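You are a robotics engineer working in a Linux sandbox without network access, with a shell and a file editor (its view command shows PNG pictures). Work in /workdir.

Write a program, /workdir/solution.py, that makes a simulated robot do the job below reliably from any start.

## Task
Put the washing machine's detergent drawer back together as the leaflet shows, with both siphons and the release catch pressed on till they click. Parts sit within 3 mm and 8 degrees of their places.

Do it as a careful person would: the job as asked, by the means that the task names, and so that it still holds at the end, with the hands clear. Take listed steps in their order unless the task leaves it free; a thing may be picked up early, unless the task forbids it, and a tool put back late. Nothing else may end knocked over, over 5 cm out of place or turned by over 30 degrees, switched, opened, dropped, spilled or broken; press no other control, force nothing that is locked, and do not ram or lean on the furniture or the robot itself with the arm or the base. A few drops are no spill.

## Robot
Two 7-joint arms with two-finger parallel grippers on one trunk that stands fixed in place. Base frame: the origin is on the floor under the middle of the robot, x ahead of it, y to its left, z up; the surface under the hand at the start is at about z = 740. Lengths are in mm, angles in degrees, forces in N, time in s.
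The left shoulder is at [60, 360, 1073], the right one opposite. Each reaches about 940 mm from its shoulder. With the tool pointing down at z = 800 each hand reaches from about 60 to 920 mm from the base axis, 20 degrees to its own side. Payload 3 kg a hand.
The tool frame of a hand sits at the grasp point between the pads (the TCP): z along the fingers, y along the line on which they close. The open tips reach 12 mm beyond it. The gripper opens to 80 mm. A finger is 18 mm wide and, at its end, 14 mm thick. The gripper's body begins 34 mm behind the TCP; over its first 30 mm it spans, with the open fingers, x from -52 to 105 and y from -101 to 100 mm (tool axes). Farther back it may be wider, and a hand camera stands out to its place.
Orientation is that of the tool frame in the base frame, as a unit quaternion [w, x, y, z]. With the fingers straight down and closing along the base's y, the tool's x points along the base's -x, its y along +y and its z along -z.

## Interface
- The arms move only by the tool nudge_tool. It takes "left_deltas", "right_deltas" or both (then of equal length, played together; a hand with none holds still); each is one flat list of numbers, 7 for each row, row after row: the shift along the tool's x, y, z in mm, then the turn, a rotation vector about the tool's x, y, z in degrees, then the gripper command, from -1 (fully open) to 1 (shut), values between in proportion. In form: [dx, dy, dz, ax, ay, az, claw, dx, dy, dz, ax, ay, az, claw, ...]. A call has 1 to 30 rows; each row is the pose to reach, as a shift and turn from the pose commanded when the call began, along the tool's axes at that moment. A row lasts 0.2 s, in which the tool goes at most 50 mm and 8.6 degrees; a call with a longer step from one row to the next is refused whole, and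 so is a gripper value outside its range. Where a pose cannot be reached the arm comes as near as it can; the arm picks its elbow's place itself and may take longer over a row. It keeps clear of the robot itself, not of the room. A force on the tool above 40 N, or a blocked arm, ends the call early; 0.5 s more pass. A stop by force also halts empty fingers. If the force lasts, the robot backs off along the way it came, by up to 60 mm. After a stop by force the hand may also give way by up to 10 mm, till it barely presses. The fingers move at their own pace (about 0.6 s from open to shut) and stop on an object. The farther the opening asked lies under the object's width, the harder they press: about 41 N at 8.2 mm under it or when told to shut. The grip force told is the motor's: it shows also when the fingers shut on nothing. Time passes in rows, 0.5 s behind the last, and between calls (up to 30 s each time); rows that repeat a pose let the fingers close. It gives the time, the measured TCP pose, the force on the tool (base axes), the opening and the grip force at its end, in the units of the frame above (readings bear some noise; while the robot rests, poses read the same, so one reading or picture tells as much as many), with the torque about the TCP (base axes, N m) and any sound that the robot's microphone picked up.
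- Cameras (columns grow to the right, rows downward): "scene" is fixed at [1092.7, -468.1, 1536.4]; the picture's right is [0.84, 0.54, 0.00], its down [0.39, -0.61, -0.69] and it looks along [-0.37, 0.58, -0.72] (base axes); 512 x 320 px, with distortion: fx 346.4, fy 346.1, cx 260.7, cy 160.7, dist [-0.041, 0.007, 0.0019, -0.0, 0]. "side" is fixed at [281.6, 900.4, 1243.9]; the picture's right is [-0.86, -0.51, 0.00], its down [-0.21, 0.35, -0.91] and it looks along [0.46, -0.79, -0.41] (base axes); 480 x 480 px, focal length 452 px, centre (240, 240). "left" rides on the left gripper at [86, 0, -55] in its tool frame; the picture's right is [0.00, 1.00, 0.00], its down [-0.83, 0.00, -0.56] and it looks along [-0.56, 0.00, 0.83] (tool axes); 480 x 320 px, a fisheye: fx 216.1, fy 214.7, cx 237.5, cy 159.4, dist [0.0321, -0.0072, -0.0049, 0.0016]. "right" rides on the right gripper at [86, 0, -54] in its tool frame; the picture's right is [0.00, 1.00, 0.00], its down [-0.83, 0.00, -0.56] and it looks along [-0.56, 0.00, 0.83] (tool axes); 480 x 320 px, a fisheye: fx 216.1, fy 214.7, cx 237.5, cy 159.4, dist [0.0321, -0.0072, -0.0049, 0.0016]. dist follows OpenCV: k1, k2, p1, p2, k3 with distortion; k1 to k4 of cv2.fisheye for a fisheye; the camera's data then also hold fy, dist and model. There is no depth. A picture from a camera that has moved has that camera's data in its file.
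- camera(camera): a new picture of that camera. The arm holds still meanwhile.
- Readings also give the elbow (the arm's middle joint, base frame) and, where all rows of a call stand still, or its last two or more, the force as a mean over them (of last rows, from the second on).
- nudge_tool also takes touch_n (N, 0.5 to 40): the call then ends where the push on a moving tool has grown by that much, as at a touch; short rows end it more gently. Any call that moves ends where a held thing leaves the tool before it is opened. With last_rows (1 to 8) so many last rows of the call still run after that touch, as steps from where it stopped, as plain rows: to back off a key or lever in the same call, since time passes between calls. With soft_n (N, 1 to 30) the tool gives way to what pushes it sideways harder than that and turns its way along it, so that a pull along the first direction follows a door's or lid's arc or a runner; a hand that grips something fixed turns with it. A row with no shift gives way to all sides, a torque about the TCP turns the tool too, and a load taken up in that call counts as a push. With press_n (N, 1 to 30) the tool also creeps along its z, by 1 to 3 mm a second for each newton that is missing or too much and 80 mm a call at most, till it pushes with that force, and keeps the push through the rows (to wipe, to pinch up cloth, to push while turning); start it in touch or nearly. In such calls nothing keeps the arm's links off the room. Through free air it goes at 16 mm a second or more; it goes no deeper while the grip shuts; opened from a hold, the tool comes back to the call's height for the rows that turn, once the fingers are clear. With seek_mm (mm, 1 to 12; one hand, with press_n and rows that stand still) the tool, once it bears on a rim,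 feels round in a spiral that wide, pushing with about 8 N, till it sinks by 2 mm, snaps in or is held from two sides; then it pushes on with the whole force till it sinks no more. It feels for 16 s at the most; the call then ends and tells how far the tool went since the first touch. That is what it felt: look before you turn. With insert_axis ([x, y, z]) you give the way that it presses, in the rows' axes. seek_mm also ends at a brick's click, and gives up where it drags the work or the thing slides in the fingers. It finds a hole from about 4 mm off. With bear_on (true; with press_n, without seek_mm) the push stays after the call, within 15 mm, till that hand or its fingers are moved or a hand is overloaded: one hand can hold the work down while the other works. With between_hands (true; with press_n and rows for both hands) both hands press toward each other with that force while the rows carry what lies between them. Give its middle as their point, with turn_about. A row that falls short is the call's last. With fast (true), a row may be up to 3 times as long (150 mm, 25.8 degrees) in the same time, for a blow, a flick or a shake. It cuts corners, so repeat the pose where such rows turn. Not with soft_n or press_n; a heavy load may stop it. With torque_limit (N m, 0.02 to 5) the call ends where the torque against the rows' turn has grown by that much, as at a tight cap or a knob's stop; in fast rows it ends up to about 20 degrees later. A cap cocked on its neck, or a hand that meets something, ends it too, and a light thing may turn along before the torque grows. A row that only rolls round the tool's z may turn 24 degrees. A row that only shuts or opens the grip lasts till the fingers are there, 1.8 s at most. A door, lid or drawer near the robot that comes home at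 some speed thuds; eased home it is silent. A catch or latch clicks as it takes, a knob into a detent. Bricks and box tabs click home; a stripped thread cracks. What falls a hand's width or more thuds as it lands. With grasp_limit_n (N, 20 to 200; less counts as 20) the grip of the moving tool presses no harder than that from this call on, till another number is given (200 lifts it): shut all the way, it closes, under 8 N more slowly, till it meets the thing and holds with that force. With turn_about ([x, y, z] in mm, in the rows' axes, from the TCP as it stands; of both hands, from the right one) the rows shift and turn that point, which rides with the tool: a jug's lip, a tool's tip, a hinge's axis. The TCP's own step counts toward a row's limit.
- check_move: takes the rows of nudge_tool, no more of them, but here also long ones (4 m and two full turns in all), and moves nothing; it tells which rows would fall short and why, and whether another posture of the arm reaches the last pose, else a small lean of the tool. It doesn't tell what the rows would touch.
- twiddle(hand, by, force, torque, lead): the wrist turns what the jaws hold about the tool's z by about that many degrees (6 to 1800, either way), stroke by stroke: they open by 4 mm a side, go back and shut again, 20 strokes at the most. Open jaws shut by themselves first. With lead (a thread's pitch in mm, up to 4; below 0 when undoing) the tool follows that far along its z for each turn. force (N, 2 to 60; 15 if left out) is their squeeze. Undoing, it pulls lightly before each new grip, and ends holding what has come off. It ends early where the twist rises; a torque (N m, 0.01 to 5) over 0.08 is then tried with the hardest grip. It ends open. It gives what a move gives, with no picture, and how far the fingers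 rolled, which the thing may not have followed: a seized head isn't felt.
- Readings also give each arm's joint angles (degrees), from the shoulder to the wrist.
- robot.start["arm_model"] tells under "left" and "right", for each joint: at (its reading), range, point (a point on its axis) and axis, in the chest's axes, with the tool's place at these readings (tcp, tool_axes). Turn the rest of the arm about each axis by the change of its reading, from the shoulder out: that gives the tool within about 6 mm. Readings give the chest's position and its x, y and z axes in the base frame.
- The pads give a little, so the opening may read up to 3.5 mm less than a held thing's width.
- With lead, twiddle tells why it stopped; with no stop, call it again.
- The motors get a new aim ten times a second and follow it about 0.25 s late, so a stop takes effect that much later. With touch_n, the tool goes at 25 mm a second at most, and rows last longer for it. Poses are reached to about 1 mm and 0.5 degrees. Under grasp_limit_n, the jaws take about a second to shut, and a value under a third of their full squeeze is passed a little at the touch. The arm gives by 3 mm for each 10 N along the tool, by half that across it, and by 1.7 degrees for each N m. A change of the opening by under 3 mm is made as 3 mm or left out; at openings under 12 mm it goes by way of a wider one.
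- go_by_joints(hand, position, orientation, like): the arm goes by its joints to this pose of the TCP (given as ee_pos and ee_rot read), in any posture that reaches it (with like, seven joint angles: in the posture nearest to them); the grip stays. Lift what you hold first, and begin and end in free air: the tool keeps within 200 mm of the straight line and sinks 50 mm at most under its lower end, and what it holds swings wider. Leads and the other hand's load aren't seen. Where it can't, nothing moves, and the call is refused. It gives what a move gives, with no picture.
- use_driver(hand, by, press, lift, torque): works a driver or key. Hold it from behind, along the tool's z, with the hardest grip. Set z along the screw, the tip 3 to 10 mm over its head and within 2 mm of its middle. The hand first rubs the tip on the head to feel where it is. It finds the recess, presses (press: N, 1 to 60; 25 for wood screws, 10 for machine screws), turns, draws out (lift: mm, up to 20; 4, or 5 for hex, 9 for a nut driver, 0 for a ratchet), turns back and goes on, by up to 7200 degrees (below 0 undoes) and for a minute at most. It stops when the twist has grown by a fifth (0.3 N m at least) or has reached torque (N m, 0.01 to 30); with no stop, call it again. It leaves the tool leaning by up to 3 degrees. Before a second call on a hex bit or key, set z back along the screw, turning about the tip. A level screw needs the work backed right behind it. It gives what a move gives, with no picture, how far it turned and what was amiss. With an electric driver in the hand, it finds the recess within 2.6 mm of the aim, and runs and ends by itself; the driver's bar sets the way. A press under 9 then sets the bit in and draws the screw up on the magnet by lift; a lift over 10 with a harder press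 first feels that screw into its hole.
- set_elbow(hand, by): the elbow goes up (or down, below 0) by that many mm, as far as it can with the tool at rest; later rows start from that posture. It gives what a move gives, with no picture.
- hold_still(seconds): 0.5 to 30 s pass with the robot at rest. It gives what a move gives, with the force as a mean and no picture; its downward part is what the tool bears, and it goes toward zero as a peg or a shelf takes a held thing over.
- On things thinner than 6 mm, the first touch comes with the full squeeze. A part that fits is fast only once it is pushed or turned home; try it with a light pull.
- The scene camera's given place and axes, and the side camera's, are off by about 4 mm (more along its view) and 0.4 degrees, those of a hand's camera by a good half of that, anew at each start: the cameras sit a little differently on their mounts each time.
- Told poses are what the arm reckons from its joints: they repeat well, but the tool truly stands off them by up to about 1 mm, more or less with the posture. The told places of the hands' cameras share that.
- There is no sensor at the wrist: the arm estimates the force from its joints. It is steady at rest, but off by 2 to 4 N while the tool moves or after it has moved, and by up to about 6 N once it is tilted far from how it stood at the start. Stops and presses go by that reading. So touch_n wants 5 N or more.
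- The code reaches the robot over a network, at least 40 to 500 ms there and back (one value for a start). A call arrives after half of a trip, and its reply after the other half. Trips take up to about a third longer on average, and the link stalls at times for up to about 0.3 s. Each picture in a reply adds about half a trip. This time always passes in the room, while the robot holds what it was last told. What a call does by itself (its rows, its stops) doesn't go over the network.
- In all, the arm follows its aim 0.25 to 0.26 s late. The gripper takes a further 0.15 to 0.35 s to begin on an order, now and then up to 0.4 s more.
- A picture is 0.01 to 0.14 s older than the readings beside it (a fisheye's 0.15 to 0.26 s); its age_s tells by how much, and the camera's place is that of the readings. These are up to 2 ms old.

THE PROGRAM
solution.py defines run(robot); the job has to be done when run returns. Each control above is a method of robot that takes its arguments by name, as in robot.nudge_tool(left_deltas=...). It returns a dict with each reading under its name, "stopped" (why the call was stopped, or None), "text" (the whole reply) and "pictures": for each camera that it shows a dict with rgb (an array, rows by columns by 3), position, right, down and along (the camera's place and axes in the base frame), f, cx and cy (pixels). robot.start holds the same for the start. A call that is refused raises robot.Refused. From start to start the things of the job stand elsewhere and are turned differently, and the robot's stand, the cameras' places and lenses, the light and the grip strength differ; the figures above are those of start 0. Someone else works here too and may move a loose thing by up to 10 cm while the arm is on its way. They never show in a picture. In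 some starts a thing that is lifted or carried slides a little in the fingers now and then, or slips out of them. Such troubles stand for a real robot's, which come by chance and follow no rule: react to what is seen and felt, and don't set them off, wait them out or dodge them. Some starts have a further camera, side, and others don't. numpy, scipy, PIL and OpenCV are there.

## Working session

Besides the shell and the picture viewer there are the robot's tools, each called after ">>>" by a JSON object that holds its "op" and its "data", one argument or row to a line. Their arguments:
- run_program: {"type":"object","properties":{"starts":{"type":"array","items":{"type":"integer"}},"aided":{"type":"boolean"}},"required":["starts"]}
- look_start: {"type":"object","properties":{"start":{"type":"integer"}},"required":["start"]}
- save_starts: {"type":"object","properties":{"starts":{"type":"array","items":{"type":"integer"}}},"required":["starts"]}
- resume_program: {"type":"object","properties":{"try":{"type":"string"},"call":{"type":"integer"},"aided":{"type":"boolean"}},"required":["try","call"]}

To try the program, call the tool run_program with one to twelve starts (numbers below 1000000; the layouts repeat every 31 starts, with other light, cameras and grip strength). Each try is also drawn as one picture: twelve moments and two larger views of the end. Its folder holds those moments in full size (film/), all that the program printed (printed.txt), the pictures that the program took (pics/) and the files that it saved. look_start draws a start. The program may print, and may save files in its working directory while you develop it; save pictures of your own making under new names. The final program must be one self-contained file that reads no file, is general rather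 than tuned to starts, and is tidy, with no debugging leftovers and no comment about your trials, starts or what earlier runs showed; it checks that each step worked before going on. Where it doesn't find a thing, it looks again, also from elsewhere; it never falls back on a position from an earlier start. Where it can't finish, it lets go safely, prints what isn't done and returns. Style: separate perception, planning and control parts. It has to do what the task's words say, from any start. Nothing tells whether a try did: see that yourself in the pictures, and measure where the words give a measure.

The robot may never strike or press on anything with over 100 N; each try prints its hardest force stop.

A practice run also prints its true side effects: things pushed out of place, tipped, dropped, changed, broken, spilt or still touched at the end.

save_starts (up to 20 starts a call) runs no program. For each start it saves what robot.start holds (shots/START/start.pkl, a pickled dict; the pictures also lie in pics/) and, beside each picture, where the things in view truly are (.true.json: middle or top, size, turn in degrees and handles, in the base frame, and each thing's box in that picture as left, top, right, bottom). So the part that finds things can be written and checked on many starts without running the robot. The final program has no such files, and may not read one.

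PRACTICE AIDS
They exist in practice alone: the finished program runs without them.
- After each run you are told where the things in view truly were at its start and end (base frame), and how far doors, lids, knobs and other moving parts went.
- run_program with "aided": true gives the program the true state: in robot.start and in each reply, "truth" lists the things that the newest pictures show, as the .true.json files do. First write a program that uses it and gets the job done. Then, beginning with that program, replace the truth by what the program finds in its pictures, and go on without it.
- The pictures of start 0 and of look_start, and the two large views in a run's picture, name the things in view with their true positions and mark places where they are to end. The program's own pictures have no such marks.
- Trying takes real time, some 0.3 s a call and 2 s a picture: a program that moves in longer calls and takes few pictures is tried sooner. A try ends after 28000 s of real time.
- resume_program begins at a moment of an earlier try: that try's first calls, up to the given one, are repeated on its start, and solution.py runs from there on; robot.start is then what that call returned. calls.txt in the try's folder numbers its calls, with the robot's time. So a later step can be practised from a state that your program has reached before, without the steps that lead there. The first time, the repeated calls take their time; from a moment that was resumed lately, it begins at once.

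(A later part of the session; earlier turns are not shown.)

```bash
cd /workdir; grep -v "^  \[" runs/012_start34/log.txt | cut -c1-230 | head -75; tail -1 runs/012_start34/log.txt
```

```text
-- locate (shell (v0 v1 v2 v3 v4 v5 v6 v7 v8 v9)) -> True (<27790 c0.88 e0.50>)  [740.9 9.2 741.3 y44.9 t0.3] err [ 0.54 -1.94  1.28] tilt 0 0.7s
-- locate (cover (v0 v1 v2 v3 v4 v5 v6 v7 v8 v9)) -> True (<4605 c0.90 e0.57>)  [827.9 290.3 740.1 y-159.3 t0.1] err [ 0.81 -1.36  0.12] tilt 0 0.8s
-- locate (block (v0 v1 v2 v3 v4 v5 v6 v7 v8 v9)) -> True (<1125 c0.49 e0.48>)  [786.7 -310.2 740.0 y105.8 t0.0] err [-0.27 -0.21  0.01] tilt 0 0.3s
-- locate (basket (v0 v1 v2 v3 v4 v5 v6 v7 v8 v9)) -> True (<742 c0.54 e0.61>)  [567.4 -270.6 740.7 y38.3 t0.1] err [ 0.45 -0.59  1.17] tilt 0 1.2s
-- locate (gate (v0 v1 v2 v3 v4 v5 v6 v7 v8 v9)) -> True (<901 c0.94 e0.49>)  [777.4 -276.4 746.0 y106.0 t0.0] err [0.43 0.56 0.52] tilt 0 0.5s
-- locate (release catch (v0 v1 v2 v3 v4 v5 v6 v7 v8 v9)) -> True (<401 c0.70 e0.54>)  [838.7 -181.8 739.6 y12.1 t0.0] err [-0.25  0.23 -0.45] tilt 0 1.0s
-- locate (blue siphon (v0 v1 v2 v3 v4 v5 v6 v7 v8 v9)) -> True (<282 c0.70 e0.75>)  [659.3 258.1 749.9 y-177.6 t90.0] err [ 0.76 -0.66  0.9 ] tilt 90 0.4s
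-- locate (green siphon (v0 v1 v2 v3 v4 v5 v6 v7 v8 v9)) -> True (<445 c0.91 e0.78>)  [666.7 -380.1 750.0 y5.1 t90.0] err [-0.83 -0.    1.02] tilt 90 0.4s
-- locate (front panel (v0 v1 v2 v3 v4 v5 v6 v7 v8 v9)) -> True (<3542 c0.73 e0.51>)  [691.2 454.6 740.3 y155.0 t0.1] err [-0.32 -1.11  0.26] tilt 0 0.8s
-- locate (sieve (v0 v1 v2 v3 v4 v5 v6 v7 v8 v9)) -> True (<526 c0.82 e0.41> <86 c0.39 e0.09> <58 c0.37 e0.14>)  [796.0 -343.6 746.0 y106.7 t0.0] err [-1.01  0.38  0.51] tilt 0 1.3s
mounts [array([ 0.34,  0.1 ,  2.51,  0.19,  0.25, -0.02]), array([ 1.34, -0.78,  2.1 , -0.03, -0.14, -0.18])] [array([0.44, 0.41, 0.38, 0.05, 0.05, 0.06]), array([0.44, 0.4 , 0.39, 0.05, 0.05, 0.06])] room [ 410. -660.] [1110.  66
 cover err [-0.63 -1.24 -0.21] tilt 0
 block err [-0.05 -0.31  0.14] tilt 0
 basket err [ 0.94 -1.01  0.82] tilt 0
 gate err [0.4  0.61 0.17] tilt 0
 release catch err [-0.39  0.08 -0.61] tilt 0
 blue siphon err [ 0.7  -0.83  0.99] tilt 90
 green siphon err [-0.36  0.27  1.25] tilt 90
 front panel err [-0.44 -0.97  0.24] tilt 0
 sieve err [-0.73  0.46  0.15] tilt 0

== advance (shell)
== pick (shell)
-- choose_grasp (shell) -> (Hold(right shell w3) [740.4 11.4 740.2 y45.2 t0.1])    1.2s
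-- track (shell (v10)) -> True (<23547 c0.83 e0.41>)  [736.9 14.1 740.3 y45.3 t0.2] err [-3.39  2.94  0.28] tilt 0 0.1s
-- track (shell (v11)) -> False (<17055 c0.77 e0.25>)  [736.9 14.1 740.3 y45.3 t0.2] err [-3.39  2.94  0.28] tilt 0 0.1s
!! SETBACK the shell is not where it was
== advance (shell)
== find (shell)
-- locate (shell (v12 v13) 160) -> True (<28614 c0.86 e0.54>)  [732.6 -0.4 740.8 y42.5 t0.2] err [0.15 0.51 0.81] tilt 0 0.6s
== pick (shell)
-- choose_grasp (shell) -> (Hold(right shell w3) [732.6 -0.4 740.8 y42.5 t0.2])    1.1s
-- track (shell (v14)) -> True (<21186 c0.80 e0.33>)  [729.2 1.8 739.5 y42.6 t0.3] err [-3.22  2.84 -0.46] tilt 0 0.1s
-- track (shell (v15)) -> False (<9727 c0.62 e0.27>)  [729.2 1.8 739.5 y42.6 t0.3] err [-3.22  2.84 -0.46] tilt 0 0.1s
!! SETBACK the shell is not where it was
== advance (shell)
== find (shell)
-- locate (shell (v16 v17) 160) -> True (<22076 c0.78 e0.65>)  [739.6 4.5 741.0 y41.2 t0.4] err [-0.02  0.69  1.04] tilt 0 0.5s
== pick (shell)
-- choose_grasp (shell) -> (Hold(right shell w3) [739.6 4.5 741.0 y41.2 t0.4])    1.1s
-- track (shell (v18)) -> True (<17003 c0.73 e0.32>)  [735.4 7.6 739.9 y41.4 t0.4] err [-4.14  3.76 -0.1 ] tilt 0 0.1s
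-- track (shell (v19)) -> False (<6430 c0.54 e0.29>)  [735.4 7.6 739.9 y41.4 t0.4] err [-4.14  3.76 -0.1 ] tilt 0 0.1s
!! SETBACK the shell is not where it was
== advance (shell)
== find (shell)
-- locate (shell (v20 v21) 160) -> True (<28897 c0.87 e0.56>)  [740.6 0.5 740.8 y40.0 t0.2] err [-0.12  0.68  0.74] tilt 0 0.6s
== pick (shell)
-- choose_grasp (shell) -> (Hold(right shell w3) [740.6 0.5 740.8 y40.0 t0.2])    1.1s
-- track (shell (v22)) -> True (<12758 c0.64 e0.37>)  [737.2 2.7 740.0 y39.9 t0.2] err [-3.45  2.83 -0.01] tilt 0 0.1s
-- track (shell (v23)) -> False (<3886 c0.49 e0.27>)  [737.2 2.7 740.0 y39.9 t0.2] err [-3.45  2.83 -0.01] tilt 0 0.1s
!! SETBACK the shell is not where it was
== advance (shell)
== find (shell)
-- locate (shell (v24 v25) 160) -> True (<24898 c0.82 e0.67>)  [738.3 -4.6 740.0 y37.1 t0.1] err [0.49 0.82 0.02] tilt 0 0.6s
== pick (shell)
-- choose_grasp (shell) -> (Hold(right shell w3) [738.3 -4.6 740.0 y37.1 t0.1])    1.2s
-- track (shell (v26)) -> True (<13554 c0.66 e0.40>)  [734.3 -2.1 740.0 y37.3 t0.0] err [-3.51  3.23 -0.01] tilt 0 0.1s
-- track (shell (v27)) -> False (<5210 c0.51 e0.27>)  [734.3 -2.1 740.0 y37.3 t0.0] err [-3.51  3.23 -0.01] tilt 0 0.1s
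!! SETBACK the shell is not where it was
== advance (shell)
== find (shell)
-- locate (shell (v28 v29) 160) -> True (<21571 c0.77 e0.66>)  [743.8 -3.9 740.8 y34.0 t0.2] err [-0.23  0.85  0.8 ] tilt 0 0.6s
== pick (shell)
-- choose_grasp (shell) -> (Hold(right shell w3) [743.8 -3.9 740.8 y34.0 t0.2])    1.2s
-- track (shell (v30)) -> True (<14251 c0.67 e0.38>)  [740.1 -1.3 739.7 y34.1 t0.1] err [-3.79  3.31 -0.3 ] tilt 0 0.1s
-- track (shell (v31)) -> True (<6098 c0.53 e0.33>)  [736.1 1.0 739.4 y34.2 t0.4] err [-7.91  5.7  -0.61] tilt 0 0.1s
-- choose_place (Hold(right shell w3)) -> ([520.0 20.0 739.4 y94.2 t0.4] False)    0.5s
== put_down ([520.0 20.0 739.4 y94.2 t0.4])
-- gauge (Hold(right shell w3) (v32) False) -> True (((0.48 679 [-0.36  0.36 -0.31  0.02  0.54  0.04] [0.04 0.15 0.06 0.05 0.07 0.05])))  [525.1 19.9 745.0 y94.0 t0.8] err [-3.78 -2.07  0.04] tilt 0 0.7s
-- track (shell (v33)) -> True (<6571 c0.53 e0.36>)  [520.8 22.0 739.6 y93.8 t1.0] err [-3.14  0.01 -0.37] tilt 0 0.1s
== advance (blue siphon)
== inspect (blue siphon)
-- track (blue siphon (v34)) -> True (<119 c0.49 e0.59>) ((-1 0.83 155 0.46)) [687.5 262.1 749.8 y-172.5 t90.0] err [0.09 0.55 0.8 ] tilt 90 0.1s
== pick (blue siphon)
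-- choose_grasp (blue siphon) -> (Hold(left blue siphon w19) [687.5 262.1 749.8 y7.5 t90.0])    4.8s
cpu 119.234969603 wall 784.2090513706207
```

```bash
cd /workdir && ls && ls src dev runs && wc -l src/* dev/*.py && cat src/00_geometry.py src/10_things.py
```

```text
dev
mk.sh
pics
runs
sheet.py
shots
solution.py
src
start0
tmp
up.py
dev:
base.py
cam.py
dbg.py
e1.py
e2.py
e3.py
e4.py
e5.py
hooks.py
lay.py
lib.py
mock.py
show.py
t1.py
t10.py
t11.py
t12.py
t13.py
t2.py
t3.py
t4.py
t5.py
t6.py
t7.py
t8.py
t9.py
truth.py

runs:
003_start1
004_start0
005_start7
006_start5
007_start10
007_start30
008_start30
009_start19
009_start27
010_start19
011_start31
011_start32
011_start33
011_start34
011_start35
011_start36
011_start37
011_start38
011_start39
011_start40
011_start41
012_start34
012_start36
012_start51

src:
00_geometry.py
10_things.py
20_perception.py
25_search.py
27_scene.py
30_kinematics.py
40_planner.py
50_rig.py
60_job.py
   237 src/00_geometry.py
   154 src/10_things.py
   176 src/20_perception.py
   187 src/25_search.py
   126 src/27_scene.py
    89 src/30_kinematics.py
   244 src/40_planner.py
   104 src/50_rig.py
   280 src/60_job.py
    55 dev/base.py
    34 dev/cam.py
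    33 dev/dbg.py
    24 dev/e1.py
    34 dev/e2.py
    67 dev/e3.py
    18 dev/e4.py
    13 dev/e5.py
    46 dev/hooks.py
     6 dev/lay.py
    63 dev/lib.py
    54 dev/mock.py
    36 dev/show.py
    10 dev/t1.py
    23 dev/t10.py
     9 dev/t11.py
    17 dev/t12.py
    10 dev/t13.py
    31 dev/t2.py
    12 dev/t3.py
    17 dev/t4.py
    19 dev/t5.py
     7 dev/t6.py
    31 dev/t7.py
    21 dev/t8.py
    19 dev/t9.py
     6 dev/truth.py
  2312 total
"""Puts a washing machine's detergent drawer together, in the order of its leaflet.

Lengths are in mm, angles in degrees and forces in N; a pose is a 4 x 4 matrix.
The file has five parts: geometry, the things of the job, perception, planning and control.
"""
import itertools
from dataclasses import dataclass

import cv2
import numpy as np
from scipy.spatial.transform import Rotation

cv2.setNumThreads(1)

# ======================================================================================
# Geometry
# ======================================================================================

X, Y, Z = np.eye(3)


def unit(v):
    v = np.asarray(v, float)
    return v / (np.linalg.norm(v, axis=-1, keepdims=True) + 1e-12)


def frame(rotation=np.eye(3), position=(0, 0, 0)):
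    pose = np.eye(4)
    pose[:3, :3], pose[:3, 3] = rotation, position
    return pose


def shift(*offset):
    return frame(position=np.ravel(offset))


def turn(axis, angle=1.0):
    return frame(cv2.Rodrigues(np.radians(angle) * np.asarray(axis, float))[0])


def twist(delta):
    """The pose for a shift and a rotation vector."""
    return shift(delta[:3]) @ turn(delta[3:])


def untwist(pose):
    return np.r_[pose[:3, 3], Rotation.from_matrix(pose[:3, :3]).as_rotvec(degrees=True)]


def inverse(pose):
    return frame(pose[:3, :3].T, -pose[:3, :3].T @ pose[:3, 3])


def apply(pose, points):
    return np.asarray(points, float) @ pose[:3, :3].T + pose[:3, 3]


def apart(a, b):
    """The distance and the angle between two poses."""
    delta = untwist(inverse(a) @ b)
    return np.linalg.norm(delta[:3]), np.linalg.norm(delta[3:])


def between(a, b, share):
    return a @ twist(share * untwist(inverse(a) @ b))


def raised(pose, height):
    return shift(0, 0, height) @ pose


def heading(vector):
    return np.degrees(np.arctan2(vector[1], vector[0]))


def wrap(angle):
    return (angle + 180) % 360 - 180


class Shape:
    """A rigid union of boxes (x0, x1, y0, y1, z0, z1, fillet) and upright cylinders
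    (x, y, radius, z0, z1, bore at the bottom, bore at the top, fillet at the top)."""

    def __init__(self, boxes=(), cylinders=(), marks=(), spacing=None):
        self.boxes = np.array([(*b, 0)[:7] for b in boxes], float).reshape(-1, 7)
        self.cylinders = np.array([(*c, 0, 0, 0)[:8] for c in cylinders], float).reshape(-1, 8)
        x, y, r, z0, z1 = self.cylinders.T[:5]
        self.low = np.vstack([self.boxes[:, 0:6:2], np.c_[x - r, y - r, z0]])
        self.high = np.vstack([self.boxes[:, 1:6:2], np.c_[x + r, y + r, z1]])
        self.middle = (self.low.min(0) + self.high.max(0)) / 2
        self.size = self.high.max(0) - self.low.min(0)
        self.radius = np.linalg.norm(self.size) / 2
        self.hulls = [np.array(list(itertools.product(*zip(b[0:6:2], b[1:6:2])))) for b in self.boxes]
        self.hulls += [np.vstack([(x, y, z) + r * circle(16) for z in (z0, z1)])
                       for x, y, r, z0, z1 in self.cylinders[:, :5]]
        self.corners = np.vstack(self.hulls)
        if spacing:
            self._sample_edges(spacing, marks)

    def _sample_edges(self, spacing, marks):
        """Points on the convex edges: centre of the fillet, tangent, both faces' normals, fillet, owner."""
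        rows = []

        def add(points, tangent, first, second, fillet, owner):
            points = np.atleast_2d(points)
            vectors = [np.broadcast_to(v, points.shape) for v in (tangent, first, second)]
            rows.append(np.c_[points, *vectors, np.tile([fillet, owner], (len(points), 1))])

        def spread(start, end):
            count = max(1, round((end - start) / spacing))
            return start + (end - start) * (np.arange(count)[:, None] + 0.5) / count

        axes = np.eye(3)
        for owner, box in enumerate(self.boxes):
            low, high = box[0:6:2] + box[6], box[1:6:2] - box[6]
            for i, s, t in itertools.product(range(3), (-1, 1), (-1, 1)):
                j, k = (i + 1) % 3, (i + 2) % 3
                foot = axes[j] * (high if s > 0 else low)[j] + axes[k] * (high if t > 0 else low)[k]
                add(foot + axes[i] * spread(low[i], high[i]), axes[i], s * axes[j], t * axes[k], box[6], owner)
        for owner, (x, y, r, z0, z1, below, above, fillet) in enumerate(self.cylinders, len(self.boxes)):
            rims = (r, z0, 1, -Z, 0), (r - fillet, z1 - fillet, 1, Z, fillet), (below, z0, -1, -Z, 0), (above, z1, -1, Z, 0)
            for radius, z, outward, face, rounding in rims:
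                if radius:
                    out = circle(max(12, round(2 * np.pi * radius / spacing)))
                    add((x, y, z) + radius * out, np.cross(Z, out), face, outward * out, rounding, owner)
            for sign in (-1, 1):
                add((x, y, 0) + Z * spread(z0, z1 - fillet), sign * Z, 0, 0, r, owner)
        edges = np.vstack(rows)
        first, second = edges[:, 6:9], edges[:, 9:12]
        corner = edges[:, :3] + edges[:, 12:13] * (first + second)
        covered = sum(self._contains(corner + k * (first - second), edges[:, 13]) for k in (-0.3, 0.3))
        rows = [edges[(covered == 0) | ~first.any(1)]]
        for start, end, normal in marks:
            way = np.subtract(end, start)
            add(start + unit(way) * spread(0, np.linalg.norm(way)), unit(way), normal, normal, 0, -1)
        self.edges = np.vstack(rows)

    def _contains(self, points, owners):
        inside = ((points[:, None] > self.low) & (points[:, None] < self.high)).all(2)
        radial = np.linalg.norm(points[:, None, :2] - self.cylinders[:, :2], axis=2)
        inside[:, len(self.boxes):] &= radial < self.cylinders[:, 2]
        return (inside & (owners[:, None] != np.arange(inside.shape[1]))).any(1)

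    def hides(self, points, eye, margin, owners=None):
        """Which points the shape, grown by margin, hides from the eye."""
        way = eye - points + 1e-9
        along = (((self.middle - points) * way).sum(1) / (way ** 2).sum(1)).clip(0, 1)
        near = np.linalg.norm(points + along[:, None] * way - self.middle, axis=1) < self.radius + 2 * abs(margin)
        points, way = points[near], way[near, None]
        a, b = (self.low - margin - points[:, None]) / way, (self.high + margin - points[:, None]) / way
        enter, leave = np.minimum(a, b).max(2), np.maximum(a, b).min(2)
        n = len(self.boxes)
        offset, flat = points[:, None, :2] - self.cylinders[:, :2], way[..., :2]
        speed = (flat ** 2).sum(2)
        nearest = -(offset * flat).sum(2) / speed
        half = nearest ** 2 - ((offset ** 2).sum(2) - (self.cylinders[:, 2] + margin) ** 2) / speed
        half = np.sqrt(np.maximum(half, 0))
        enter[:, n:], leave[:, n:] = np.maximum(enter[:, n:], nearest - half), np.minimum(leave[:, n:], nearest + half)
        hit = (enter < leave) & (leave > 0) & (leave < 1)
        if owners is not None:
            hit &= owners[near, None] != np.arange(hit.shape[1])
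        near[near] = hit.any(1)
        return near

    def outline(self, eye):
        """The edge points seen from the eye, with their tangents, the directions across them
        (outward at a contour), whether they lie on a contour, and their rows in self.edges."""
        core, tangent, first, second = np.split(self.edges[:, :12], 4, axis=1)
        sight = unit(eye - core)
        facing = np.c_[(first * sight).sum(1), (second * sight).sum(1)] > 0
        across = np.cross(tangent, sight)
        seen = (facing.any(1) | ~first.any(1)) & (np.linalg.norm(across, axis=1) > 0.3)
        across = unit(across) * np.where((across * (first + second)).sum(1, keepdims=True) < 0, -1, 1)
        contour = ~facing.all(1)
        points = core + self.edges[:, 12:13] * np.where(contour[:, None], across, unit(first + second))
        index = np.flatnonzero(seen)
        index = index[~self.hides(points[index], eye, -0.2, self.edges[index, 13])]
        return points[index], tangent[index], across[index], contour[index], index

    def blocks(self, poses):
        """The bounding boxes of the primitives at one or many poses."""
        return Blocks.at(poses, (self.low + self.high) / 2, (self.high - self.low) / 2)


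@dataclass
class Blocks:
    """Oriented boxes: centres (..., n, 3), axes (..., n, 3, 3) and half sizes (n, 3)."""
    centres: np.ndarray
    axes: np.ndarray
    halves: np.ndarray

    @staticmethod
    def at(poses, centres, halves):
        rotations = np.repeat(poses[..., None, :3, :3], len(halves), axis=-3)
        return Blocks(np.einsum("...nij,...nj->...ni", rotations, centres) + poses[..., None, :3, 3], rotations, halves)

    @staticmethod
    def join(many):
        return Blocks(np.concatenate([b.centres for b in many], -2), np.concatenate([b.axes for b in many], -3),
                      np.concatenate([b.halves for b in many]))

    def __getitem__(self, placings):
        return Blocks(self.centres[placings], self.axes[placings], self.halves)

    def lowest(self):
        return self.centres[..., 2] - (np.abs(self.axes[..., 2, :]) * self.halves).sum(-1)

    def gaps(self, fixed, most=40.0):
        """For each box of each of many placings, a lower bound of its distance to the fixed boxes."""
        offsets = fixed.centres - self.centres[:, :, None]
        reach = np.linalg.norm(self.halves, axis=1)[:, None] + np.linalg.norm(fixed.halves, axis=1) + most
        p, i, j = np.nonzero((offsets ** 2).sum(-1) < reach ** 2)
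        a, b = self.axes[p, i].transpose(0, 2, 1), fixed.axes[j].transpose(0, 2, 1)
        crossed = np.cross(a[:, :, None], b[:, None]).reshape(-1, 9, 3)
        directions = unit(np.concatenate([a, b, crossed], 1))
        gap = np.abs(directions @ offsets[p, i, j][:, :, None])[..., 0]
        for axes, halves in ((self.axes[p, i], self.halves[i]), (fixed.axes[j], fixed.halves[j])):
            gap -= (np.abs(directions @ axes) * halves[:, None]).sum(2)
        result = np.full(self.centres.shape[:2], float(most))
        np.minimum.at(result, (p, i), gap.max(1))
        return result


def unhidden(points, eye, solids, margin):
    """Which points none of the solids (shape, pose, ...) hides from the eye."""
    seen = np.ones(len(points), bool)
    for shape, pose, *_ in solids:
        back = inverse(pose)
        seen[seen] = ~shape.hides(apply(back, points[seen]), apply(back, eye), margin)
    return seen


def circle(count):
    angles = np.arange(count) * 2 * np.pi / count
    return np.c_[np.cos(angles), np.sin(angles), np.zeros(count)]


# ======================================================================================
# The things of the job
# ======================================================================================

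HANDS = ("left", "right")
WIDEST = 80.0
TABLE = 740.0
DOWN = turn(Y, 180)
HALF_TURN = turn(Z, 180)


def opposite(hand):
    return HANDS[1 - HANDS.index(hand)]


def mirrored(x0, x1, y0, y1, *rest):
    """A box and its mirror image across y = 0."""
    return [(x0, x1, y0, y1, *rest), (x0, x1, -y1, -y0, *rest)]


def guide(x, y):
    """The four ribs that guide a plate across the channel with its middle at y."""
    return [(x + dx - 2, x + dx + 2, y + dy - 2.5, y + dy + 2.5, 3, 38) for dx in (-4.75, 4.75) for dy in (-20.5, 20.5)]


SHELL = Shape(
    [(-120, 120, -75, 75, 0, 3), (-120, -117, -75, 75, 3, 40), *mirrored(-117, 120, 72, 75, 3, 40),
     *mirrored(-117, 120, 23, 26, 3, 40), (-28.5, -25.5, -23, 23, 3, 40), (61.5, 64.5, -23, 23, 3, 40),
     (-44.5, -41.5, 26, 72, 3, 40), (117, 120, -72, 72, 3, 10), *guide(0, -49), *guide(88, 49),
     (87, 105, -4, 4, 3, 40), (-126, -120, -30, 30, 0, 40), (-132, -126, -38, 38, 0, 40)],
    [(-70, 0, 5, 3, 28), (15, 0, 5, 3, 28), (-70, 0, 15, 3, 3.3), (15, 0, 15, 3, 3.3)], spacing=4)
SIPHON = Shape(cylinders=[(0, 0, 9.5, 0, 29, 5.5, 0, 2)], spacing=1.5)
COVER = Shape([(-89.5, 87.5, -26, 26, 6.5, 9), *mirrored(-86, -2.7, 20, 22, 0, 6.5), *mirrored(2.7, 86, 20, 22, 0, 6.5)],
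              [(x, 0, 16, 9, 20, 0, 12) for x in (-42.5, 42.5)], spacing=3)
CATCH = Shape([(-19, 19, -13, 13, 14, 22, 2), (-13, 13, -8, 8, 0, 14)], spacing=1.5)
PLATE = Shape([(-2, 2, -22.5, 22.5, 0, 43), (-6, 6, -16, 16, 43, 57, 1.5)], spacing=2)
BASKET = Shape([(-34.5, 34.5, -22, 22, 0, 2), *mirrored(-34.5, 34.5, 19.5, 22, 2, 34),
                (-34.5, -32, -19.5, 19.5, 2, 34), (32, 34.5, -19.5, 19.5, 2, 34), (-1.5, 1.5, -19.5, 19.5, 2, 39),
                (-6, 6, -16, 16, 39, 55, 1.5)], spacing=2)
PANEL = Shape([(-16, 0, -85, 85, 0, 66, 3), (0, 13, -45, 45, 40, 44), *mirrored(0, 13, 39, 45, 0, 40),
               *mirrored(8, 13, 32, 39, 0, 40)],
              marks=[((-16.5, -35, z), (-16.5, 35, z), -X) for z in (10, 31)], spacing=3)
BLOCK = Shape([(-60, 60, -30, 30, 0, 6), *[(x - 4, x + 4, -30, 30, 6, 20) for x in (-42, -28, 28, 42)]], spacing=3)
SLOT_FLOOR = 6.0
DRAWER = Shape([(-150, 120, -85, 85, 0, 66)])
WALL = Shape([(-500, 1500, -50, 50, 0, 2000)])
DISC = Shape(cylinders=[(0, 0, 15, 0, 0.3)])
LEAFLET_FOOT = Shape([(0, 280, -212, 212, 0, 1)])
LEAFLET_FACE = Shape([(-0.5, 0.5, -210, 210, 0, 297)], spacing=6)
LEAFLET_BOARD = Shape([(-3, 30, -215, 215, 0, 302)])
LEAFLET_LEAN = turn(Y, 30)

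FINGER_BOXES = 6
PLAY = 5.5


def gripper(opening, travel=0.0):
    """The hand in its tool frame, fingers first; each finger is thickened by the travel that it may make outward."""
    inner, outer = opening / 2, opening / 2 + travel
    return Shape([*mirrored(-9, 9, inner, outer + 14, -5, 12), *mirrored(-10, 10, inner + 8, outer + 20, -14, -5),
                  *mirrored(-11, 11, inner + 11, outer + 26, -34, -14), (-21, 21, -103, 103, -100, -34),
                  (-52, -21, -17, 17, -84, -43), (73, 97, -15, 15, -80, -48), (97, 106, -15, 15, -83, -58),
                  (21, 73, -5, 5, -97, -65), (-68, 46, -78, 46, -155, -100), (-48, 48, -48, 48, -250, -155)])


def hand_blocks(tools, widths):
    """The room that the hand takes at each tool pose while it closes on a thing of that width, or lets it go."""
    shape = gripper(2, PLAY - 1)
    centres = (shape.low + shape.high) / 2
    outward = Y * np.sign(centres[:, 1:2]) * (np.arange(len(centres)) < FINGER_BOXES)[:, None]
    return Blocks.at(tools, centres + outward * np.reshape(widths, (-1, 1, 1)) / 2, (shape.high - shape.low) / 2)


@dataclass
class Grasps:
    """Tool poses in a thing's frame, with the width between the pads and a cost for each."""
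    tools: np.ndarray
    widths: np.ndarray
    costs: np.ndarray

    @staticmethod
    def around(shape, pinches):
        """All ways to lay the pads on the pinches (point, closing axis, width, cost) that keep the hand off the shape."""
        rows = []
        for point, axis, width, cost in pinches:
            forward = X if axis is Z else -Z
            for sign, angle, depth in itertools.product((1, -1), range(0, 360, 10), (3.5, 6, 8.2, 9.6)):
                axes = np.column_stack([np.cross(sign * axis, forward), sign * axis, forward])
                tool = frame(axes, point) @ turn(Y, angle) @ shift(0, 0, -depth)
                rows.append((tool, width, cost + 0.04 * (depth - 3.5) ** 2))
        tools, widths, costs = map(np.array, zip(*rows))
        free = hand_blocks(tools, widths).gaps(shape.blocks(np.eye(4)), 2).min(1) > 0.6
        return Grasps(tools[free], widths[free], costs[free])


class Thing:
    """Something on the table.

    downs are the directions in its own frame that may point down while it rests, and it looks the same
    after a turn by 360 / fold about its z. A part also has pinches, a seat in the shell's frame,
    and the height over that seat at which it enters its guides. Not every part stands safely on its own.
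    Where there is a reversal, it leads to a pose that looks much alike; facing is the evidence against that pose."""

    def __init__(self, name, shape, tint, downs=(-Z,), fold=1, pinches=(), seat=None, entry=0.0, clicks=False, stands=True,
                 reversal=None):
        self.name, self.shape, self.tint, self.fold = name, shape, tint, fold
        self.entry, self.clicks, self.stands, self.reversal = entry, clicks, stands, reversal
        self.seat = seat and shift(seat)
        self.twins = [turn(Z, 360 * k / fold) for k in range(fold)]
        self.rests = [self._resting(unit(down)) for down in downs]
        self.grasps = Grasps.around(shape, pinches) if pinches else None
        self.pose, self.facing = None, 0.0

    def _resting(self, down):
        """Its pose on a level plane, with its middle over the origin."""
        axis = unit(np.cross(down, -Z)) if abs(down[2]) < 0.999 else Y
        pose = turn(axis, np.degrees(np.arccos(-down[2])))
        middle = apply(pose, self.shape.middle)
        return shift(-middle[0], -middle[1], -apply(pose, self.shape.corners)[:, 2].min()) @ pose

    @property
    def middle(self):
        return apply(self.pose, self.shape.middle)


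def siphon(colour, x):
    pinches = [((0, 0, z), Y, 19, cost) for z, cost in ((14.5, 0.2), (19, 0), (23.5, 0.4))] + [((0, 0, 14.5), Z, 29, 3)]
    return Thing(f"{colour} siphon", SIPHON, colour, (X, -Z, Z), 8, pinches, (x, 0, 3), 25, clicks=True,
                 reversal=shift(0, 0, 29) @ turn(Y, 180))


def plate(name, tint, seat):
    pinches = [((0, 0, 50), X, 12, 0), ((0, 0, 50), Y, 32, 2)]
    return Thing(name, PLATE, tint, (-Z, (1, 0, -0.093)), 2, pinches, seat, 37, stands=False)


def catalogue():
    """The shell, the parts in the leaflet's order, the plates' block and the leaflet."""
    walls = [((x, y, 33), Y, 3, 1 + abs(x) / 60) for x in (-90, -60, 40) for y in (-24.5, 24.5)]
    shell = Thing("shell", SHELL, "pale", pinches=[((-27, 0, 33), X, 3, 0), ((63, 0, 33), X, 3, 1.5), *walls])
    cover = Thing("cover", COVER, "sky", (-Z, Z), 1,
                  [((x, 0, 16), axis, 32, 0) for x in (-42.5, 42.5) for axis in circle(8)[:4]] + [((0, 0, 8), Y, 52, 3)],
                  (-27.5, 0, 33.5), 6.5, reversal=HALF_TURN)
    catch = Thing("release catch", CATCH, "orange", (-Z, Z, (0, 1, -0.3), (1, 0, -0.35)), 2,
                  [((0, 0, 19.4), Y, 26, 0), ((0, 0, 20), X, 38, 1)], (96, 0, 28), 12, clicks=True)
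    basket = Thing("basket", BASKET, "yellow", (-Z, X, Y, (21, 0, 28.5)), 2,
                   [((0, 0, 47), X, 12, 0), ((0, 0, 47), Y, 32, 1), ((0, 0, 22), Y, 44, 3)], (-80.75, 49, 3), 37)
    panel = Thing("front panel", PANEL, "pale", (-Z, -X, X), 1,
                  [((-8, y, 55), X, 16, abs(y) / 20) for y in (-60, -30, 0, 30, 60)], (-133.3, 0, 0), 40)
    parts = [siphon("blue", -70), siphon("green", 15), cover, catch, plate("sieve", "pale", (88, 49, 3)),
             plate("gate", "purple", (0, -49, 3)), basket, panel]
    return shell, parts, Thing("block", BLOCK, "wood", fold=2), Thing("leaflet", LEAFLET_FOOT, "pale")
```

```bash
cd /workdir && cat src/20_perception.py src/25_search.py
```

```text
# ======================================================================================
# Perception
# ======================================================================================

class Unknown:
    """A pose that is being estimated: base @ twist(delta) @ tail, where delta has the spread sigma."""

    def __init__(self, base, sigma, tail=np.eye(4), shape=None):
        self.base, self.sigma, self.tail, self.shape = base, np.array(sigma, float), tail, shape
        self.delta = np.zeros(6)
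        self.support = self.count = 0
        self.spread = self.sigma

    @property
    def quality(self):
        """The part of the shape's visible edges that the last fit found in the pictures."""
        return self.support / (self.count + 5)

    @property
    def pivot(self):
        return self.base @ twist(self.delta)

    @property
    def pose(self):
        return self.pivot @ self.tail


def told_pose(picture):
    axes = Rotation.from_matrix(np.column_stack([picture[k] for k in ("right", "down", "along")]))
    return frame(axes.as_matrix(), picture["position"])


class Camera:
    """A hand's camera: its told place on the tool, how far it sits off that, and how the table's colour looks to it."""

    def __init__(self, place):
        self.place = place
        self.mount = Unknown(np.eye(4), (2.5, 2.5, 2.5, 0.3, 0.3, 0.3))
        self.table_tints = []


class View:
    """A picture of a hand's fisheye camera."""
    FIELD = np.radians(61)
    ARM_ERROR = (0.5, 0.5, 0.5, 0.08, 0.08, 0.08)
    # Log ratios of red to green and of blue to green, less those of the table.
    TINTS = {"table": (0, 0), "wood": (0.09, -0.3), "pale": (-0.21, 0.24), "sky": (-0.48, 0.39), "blue": (-0.85, 0.68),
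             "green": (-0.72, -0.28), "purple": (0.18, 0.72), "yellow": (0.02, -0.9), "orange": (0.33, -0.8)}

    def __init__(self, picture, camera, limbs):
        self.own = Unknown(told_pose(picture), self.ARM_ERROR)
        self.camera, self.mount, self.limbs, self.rgb = camera, camera.mount, limbs, picture["rgb"]
        self.focal = np.array([picture["f"], picture["fy"]])
        self.centre = np.array([picture["cx"], picture["cy"]])
        self.lens = np.r_[np.array(picture["dist"])[::-1], 1]
        smooth = cv2.GaussianBlur(self.rgb.astype(np.float32) / 255, (0, 0), 0.6)
        self.lab = cv2.cvtColor(smooth, cv2.COLOR_RGB2Lab)
        logs = np.log(smooth + 0.03)
        self.tints = logs[..., ::2] - logs[..., 1:2]
        self._shares = None
        self._note_table_tint()

    def _note_table_tint(self):
        points = level_grid((700, 0, TABLE), (250, 450), 20).reshape(-1, 3)
        tints = sample(self.tints, self.project(points[None])[0])[0][self.sees(points)]
        brown = tints[tints[:, 0] - tints[:, 1] > 0.25]
        if len(brown) > 100:
            self.camera.table_tints.append(np.median(brown, 0))

    def share(self, tint):
        """For each pixel, how likely it is to show that tint rather than another."""
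        if self._shares is None:
            tints = self.tints - np.median(self.camera.table_tints or [(0.22, -0.3)], 0).astype(np.float32)
            merits = np.array([-((tints - np.float32(t)) ** 2).sum(2) / 0.025 for t in self.TINTS.values()])
            weights = np.exp(merits - merits.max(0))
            self._shares = dict(zip(self.TINTS, (255 * weights / weights.sum(0)).astype(np.uint8)))
        return self._shares[tint]

    @property
    def eye(self):
        return self.pose[:3, 3]

    @property
    def pose(self):
        return self.own.base @ twist(self.own.delta + self.mount.delta)

    def project(self, points):
        """The pixels of points, and whether they lie in the picture."""
        local = apply(inverse(self.pose), points)
        radius = np.hypot(local[..., 0], local[..., 1]) + 1e-9
        angle = np.arctan2(radius, local[..., 2])
        pixels = self.centre + self.focal * local[..., :2] * (angle * np.polyval(self.lens, angle ** 2) / radius)[..., None]
        inside = (pixels > 3) & (pixels < np.array(self.rgb.shape[1::-1]) - 4)
        return pixels, (angle < self.FIELD) & inside.all(-1)

    def sees(self, points, others=(), margin=1.5):
        """Which points are in the picture and hidden neither by the robot nor by the other solids."""
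        seen = self.project(points)[1]
        seen[seen] = unhidden(points[seen], self.eye, (*self.limbs, *others), margin)
        return seen

    def find_edges(self, points, tangent, across, span):
        """How many pixels across each model edge the picture's edge lies, and how clear it is."""
        scale = np.linalg.norm(points - self.eye, axis=1, keepdims=True) / self.focal[0]
        pixel, normal, side = self.project(np.stack([points, points + across * scale, points + tangent * scale]))[0]
        steps = np.arange(-span - 1, span + 1.01, 0.5)
        lines = pixel[:, None] + steps[:, None] * (normal - pixel)[:, None]
        profile = sum(sample(self.lab, lines + k * (side - pixel)[:, None]) for k in (-1, 0, 1)) / 3
        slope = np.linalg.norm(profile[:, 2:] - profile[:, :-2], axis=2)
        left, peak, right = slope[:, :-2], slope[:, 1:-1], slope[:, 2:]
        merit = np.sqrt(peak) * np.exp(-(steps[2:-2] / span) ** 2) * ((peak > left) & (peak >= right))
        rows, best = np.arange(len(points)), merit.argmax(1)
        left, peak, right = left[rows, best], peak[rows, best], right[rows, best]
        offset = steps[2:-2][best] + 0.25 * np.clip((right - left) / (2 * peak - left - right + 1e-6), -1, 1)
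        return offset, (merit.max(1) > 0) * peak ** 2 / (peak ** 2 + 3.0 ** 2), scale


def sample(image, pixels):
    return cv2.remap(image, pixels.astype(np.float32), None, cv2.INTER_LINEAR, borderMode=cv2.BORDER_REPLICATE)


def level_grid(centre, half, cell):
    """A level grid of points around centre; x grows with the column and y with the row."""
    columns, rows = (np.arange(-n, n + 1) * cell for n in np.round(np.broadcast_to(half, 2) / cell).astype(int))
    return np.stack([*np.meshgrid(columns, rows), np.zeros((len(rows), len(columns)))], -1) + centre


def edge_terms(body, view, others, span):
    """The offsets of a body's visible edges in a view, their clarity, and their derivatives by both poses."""
    pose = body.pose
    points, tangent, across, contour, index = body.shape.outline(apply(inverse(pose), view.eye))
    points, tangent, across = apply(pose, points), tangent @ pose[:3, :3].T, across @ pose[:3, :3].T
    seen = view.sees(points, others)
    if not seen.any():
        return None
    points, tangent, across = points[seen], tangent[seen], across[seen]
    offset, clarity, scale = view.find_edges(points, tangent, across, span)
    clarity *= np.where(contour[seen] | (body.shape.edges[index[seen], 12] == 0), 1, 0.15)

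    def derivative(about):
        moment = np.radians(np.cross(points - about[:3, 3], across))
        return np.c_[across @ about[:3, :3], moment @ about[:3, :3]] / scale
    return offset, clarity, derivative(body.pivot), -derivative(view.pose), index[seen]


def fit(bodies, views, others=(), spans=(5, 4, 3, 2, 1.5, 1.5), cameras=False, mounts=False):
    """Moves the bodies, and if asked the cameras and their mounts, till the models' edges meet the pictures'."""
    unknowns = [*bodies, *(v.own for v in views if cameras), *{id(v.mount): v.mount for v in views if mounts}.values()]
    slot = {id(u): slice(6 * k, 6 * k + 6) for k, u in enumerate(unknowns)}
    prior = np.concatenate([u.sigma for u in unknowns]) ** -2
    for span in spans:
        matrix, pull = np.diag(prior), -prior * np.concatenate([u.delta for u in unknowns])
        for body in bodies:
            body.support = body.count = 0
            around = [*others, *((b.shape, b.pose) for b in bodies if b is not body)]
            for view in views:
                terms = edge_terms(body, view, around, span)
                if terms is None:
                    continue
                offset, clarity, by_body, by_camera = terms[:4]
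                jacobian = np.zeros((len(offset), len(prior)))
                for unknown, block in ((body, by_body), (view.own, by_camera), (view.mount, by_camera)):
                    if id(unknown) in slot:
                        jacobian[:, slot[id(unknown)]] = block
                weighted = jacobian.T * (clarity / (1 + (offset / (0.5 * span)) ** 2) ** 2)
                matrix += weighted @ jacobian
                pull += weighted @ offset
                body.support += (clarity * np.exp(-offset ** 2)).sum()
                body.count += len(offset)
        covariance = np.linalg.inv(matrix)
        step = covariance @ pull
        for unknown in unknowns:
            unknown.delta = unknown.delta + step[slot[id(unknown)]]
            unknown.spread = np.sqrt(np.diag(covariance)[slot[id(unknown)]])


class Patch:
    """A level piece of the room as one view shows it: how far each cell speaks for a tint or against it.

    others are (shape, pose, tint) of known things. Cells on those of the same tint or of none say nothing,
    and cells on the rest say nothing against it."""
    NEUTRAL = 0.4

    def __init__(self, view, tint, centre, half, cell, others):
        self.eye, self.centre, self.cell = view.eye, np.asarray(centre, float), cell
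        grid = level_grid(centre, half, cell)
        self.size = grid.shape[:2]
        coarse = cv2.resize(grid, None, fx=1 / 3, fy=1 / 3, interpolation=cv2.INTER_AREA)
        distance, height = np.linalg.norm(self.eye - coarse, axis=2), self.eye[2] - self.centre[2]
        seen = view.sees(coarse.reshape(-1, 3), margin=4).reshape(distance.shape) & (height > 0.27 * distance)
        weight = seen * (height / 250 * (250 / distance) ** 3).clip(0, 1.5)
        self.weight = cv2.resize(weight.astype(np.float32), self.size[::-1])
        self.value = sample(view.share(tint), view.project(grid)[0]) / np.float32(255) - self.NEUTRAL
        for shape, pose, other in others:
            if np.linalg.norm(apply(pose, shape.middle) - centre) < shape.radius + np.max(half) * 1.5 + 100:
                covered = cv2.dilate(self.silhouette(shape, pose, self.size), np.ones((3, 3), np.uint8)) > 0
                self.weight[covered & ((self.value < 0) | (other in (tint, None)))] = 0

    def silhouette(self, shape, pose, size):
        mask = np.zeros(size, np.uint8)
        for hull in shape.hulls:
            rays = apply(pose, hull) - self.eye
            points = self.eye + rays * (self.centre[2] - self.eye[2]) / np.minimum(rays[:, 2:], -5)
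            cells = (points - self.centre)[:, :2] / self.cell + (np.array(size[::-1]) - 1) / 2
            cv2.fillConvexPoly(mask, cv2.convexHull(np.round(cells.clip(-3000, 3000) * 8).astype(np.int32)), 1, shift=3)
        return mask


@dataclass
class Guess:
    """A pose of a thing, with the evidence of its tint, how much more of that tint its silhouette shows
    than the margin around it, and the part of its edges that the pictures show."""
    pose: np.ndarray
    evidence: float
    contrast: float = 0.0
    edges: float = 0.0

    @property
    def merit(self):
        return self.evidence * (self.edges + 0.02) ** 2

    @property
    def sound(self):
        return self.contrast > 0.25 and self.edges > 0.3


def patches_around(thing, pose, reach, views, others):
    """What the views show within reach of a thing, with the cells' size and how many of them the thing may cover."""
    shape, corners = thing.shape, apply(pose, thing.shape.corners)
    cell = max(1.2, shape.radius / 35)
    half = int((shape.radius + np.ptp(corners[:, 2])) / cell)
    patches = [Patch(view, thing.tint, apply(pose, shape.middle), (half + np.ceil(reach / cell)) * cell, cell, others)
               for view in views if view.project(corners)[1].any()]
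    return patches, cell, 2 * half + 1


def slide(thing, poses, reach, views, others):
    """For each of some poses with nearly the same middle, the best guess within reach of it on its level."""
    patches, cell, size = patches_around(thing, poses[0], reach, views, others)
    guesses = []
    for pose in poses:
        evidence = np.zeros((1, 1))
        for patch in patches:
            mask = patch.silhouette(thing.shape, pose, (size, size)).astype(np.float32)
            evidence = evidence + cv2.matchTemplate(patch.value * patch.weight, mask, cv2.TM_CCORR) * cell ** 2
        row, column = (np.array(np.unravel_index(evidence.argmax(), evidence.shape)) - len(evidence) // 2) * cell
        guesses.append(Guess(shift(column, row, 0) @ pose, evidence.max()))
    return guesses


def appraise(thing, pose, views, others):
    """How well the views' tints agree with a thing at pose."""
    patches, cell, _ = patches_around(thing, pose, 8, views, others)
    sums = np.zeros((2, 2))
    for patch in patches:
        outside = cv2.distanceTransform(1 - patch.silhouette(thing.shape, pose, patch.size), cv2.DIST_L2, 3)
        for k, cells in enumerate((outside == 0, (outside > 2) & (outside < 7))):
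            sums[k] += patch.weight[cells] @ (patch.value[cells] + Patch.NEUTRAL), patch.weight[cells].sum()
    inner, outer = sums[:, 0] / (sums[:, 1] + 5)
    return Guess(pose, (sums[0, 0] - Patch.NEUTRAL * sums[0, 1]) * cell ** 2, inner - outer)


def poll(tint, low, high, height, views, others, cell):
    """A level grid between the corners low and high, and how far the views agree that each point shows the tint."""
    centre, half = (*np.add(low, high) / 2, height), np.abs(np.subtract(high, low)) / 2 + cell
    patches = [Patch(view, tint, centre, half, cell, others) for view in views]
    return level_grid(centre, half, cell), sum(p.value * p.weight for p in patches) / (sum(p.weight for p in patches) + 0.1)


def table_top(views):
    """The near right and the far left corner of the table."""
    grid, votes = poll("table", (280, -950), (1100, 950), TABLE, views, [], 10)
    xs, ys = grid[0, :, 0], grid[:, 0, 1]
    off_x = xs[np.percentile(votes[np.abs(ys) < 400], 70, axis=0) < 0.1]
    off_y = ys[np.percentile(votes[:, (xs > 440) & (xs < 900)], 65, axis=1) < 0.1]
    return (np.array([off_x[off_x < 500].max(initial=xs[0]), off_y[off_y < -400].max(initial=ys[0])]),
            np.array([xs[-1], off_y[off_y > 400].min(initial=ys[-1])]))


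def blobs(thing, low, high, views, others, count):
    """The places between the corners low and high where the views agree best on the thing's tint."""
    cell, places = 6, []
    grid, votes = poll(thing.tint, low, high, TABLE + min(thing.shape.middle[2], 30), views, others, cell)
    votes = cv2.GaussianBlur(np.maximum(votes, -0.1), (0, 0), 0.25 * thing.shape.radius / cell)
    while len(places) < count and votes.max() > 0.02:
        places.append(grid[np.unravel_index(votes.argmax(), votes.shape)])
        votes[np.linalg.norm(grid - places[-1], axis=2) < thing.shape.radius + 15] = -1
    return places


def best_views(views, place, count=3):
    """The views that show the surroundings of a place best."""
    points = place + 25 * circle(8)
    return sorted(views, key=lambda view: np.linalg.norm(view.eye - place) / (view.sees(points).mean() + 0.01))[:count]


def spun(pose, shape, angle):
    """The pose turned about the vertical through the shape's middle."""
    middle = apply(pose, shape.middle)
    return shift(middle) @ turn(Z, angle) @ shift(-middle) @ pose


def on_level(shape, pose, play=5.0, tilt=0.2):
    """The unknown pose of a thing that rests about at pose."""
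    pivot = shift(apply(pose, shape.middle))
    return Unknown(pivot, (play, play, 2 * tilt, tilt, tilt, play), inverse(pivot) @ pose, shape)


def polish(thing, pose, views, others, tilt=0.2, spans=(6, 5, 4, 3, 2, 1.5, 1.5)):
    """The guess that comes of fitting the thing's edges, beginning at pose."""
    body = on_level(thing.shape, pose, tilt=tilt)
    fit([body], views, others, spans)
    guess = appraise(thing, body.pose, views, others)
    guess.edges = body.quality
    return guess


def bore_side(pose, views, others):
    """Above zero where the views show a siphon's bore at its bottom, below zero where at its top."""
    verdict = 0.0
    for view, (z, side) in itertools.product(views, ((0, 1), (SIPHON.size[2], -1))):
        rings = apply(pose, np.vstack([(0, 0, z) + radius * circle(16) for radius in (4, 6.8)]))
        offset = view.eye - rings.mean(0)
        facing = -side * unit(offset) @ pose[:3, 2]
        if facing > 0.4 and view.sees(rings, others).mean() > 0.9:
            inner, outer = sample(view.lab, view.project(rings[None])[0])[0, :, 0].reshape(2, -1)
            step = np.abs(inner - outer).mean() / (outer.mean() + 5)
            BORE.append((side, round(facing, 2), round(np.linalg.norm(offset)), round(float(step), 3)))
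            verdict += side * np.clip(step / 0.1 - 1, -1, 1) * min(1, facing * 250 / np.linalg.norm(offset)) ** 3
    return verdict

BORE=[]
def long_end(pose, views, others):
    """Above zero where the views show the cover's longer end where the pose has it, below zero where it is reversed."""
    supports = []
    for start in (pose, pose @ HALF_TURN):
        body = on_level(COVER, start)
        fit([body], views, others, spans=(4, 3, 2, 1.5))
        supports.append(body.support)
    BORE.append(supports)
    return (supports[0] - supports[1]) / 10


def refine(thing, pose, reach, views, others):
    """The best guess for a thing that lies within reach of pose and is turned by a few degrees at most."""
    guesses = slide(thing, [spun(pose, thing.shape, angle) for angle in range(-9, 10, 3)], reach, views, others)
    return polish(thing, max(guesses, key=lambda guess: guess.evidence).pose, views, others)


def search(thing, place, views, others):
    """The best guess for a thing that rests near place, in any of its ways."""
    shape, guesses = thing.shape, []
    for k, rest in enumerate(thing.rests):
        pose = shift(*place[:2], TABLE + (0 if thing.stands or k else SLOT_FLOOR)) @ rest
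        span = 360 / thing.fold if abs(rest[2, 2]) > 0.999 else 360
        found = slide(thing, [spun(pose, shape, a) for a in np.arange(0, span, 12)], 0.6 * shape.radius + 8, views, others)
        best = int(np.argmax([guess.evidence for guess in found]))
        guesses += [found[best], found[best - len(found) // 2]] if span == 360 else [found[best]]
    most = max(guess.evidence for guess in guesses)
    results = [refine(thing, guess.pose, 0.1 * shape.radius + 3, views, others) for guess in guesses if guess.evidence > 0.7 * most]
    return max(results, key=lambda guess: guess.merit, default=None)
```

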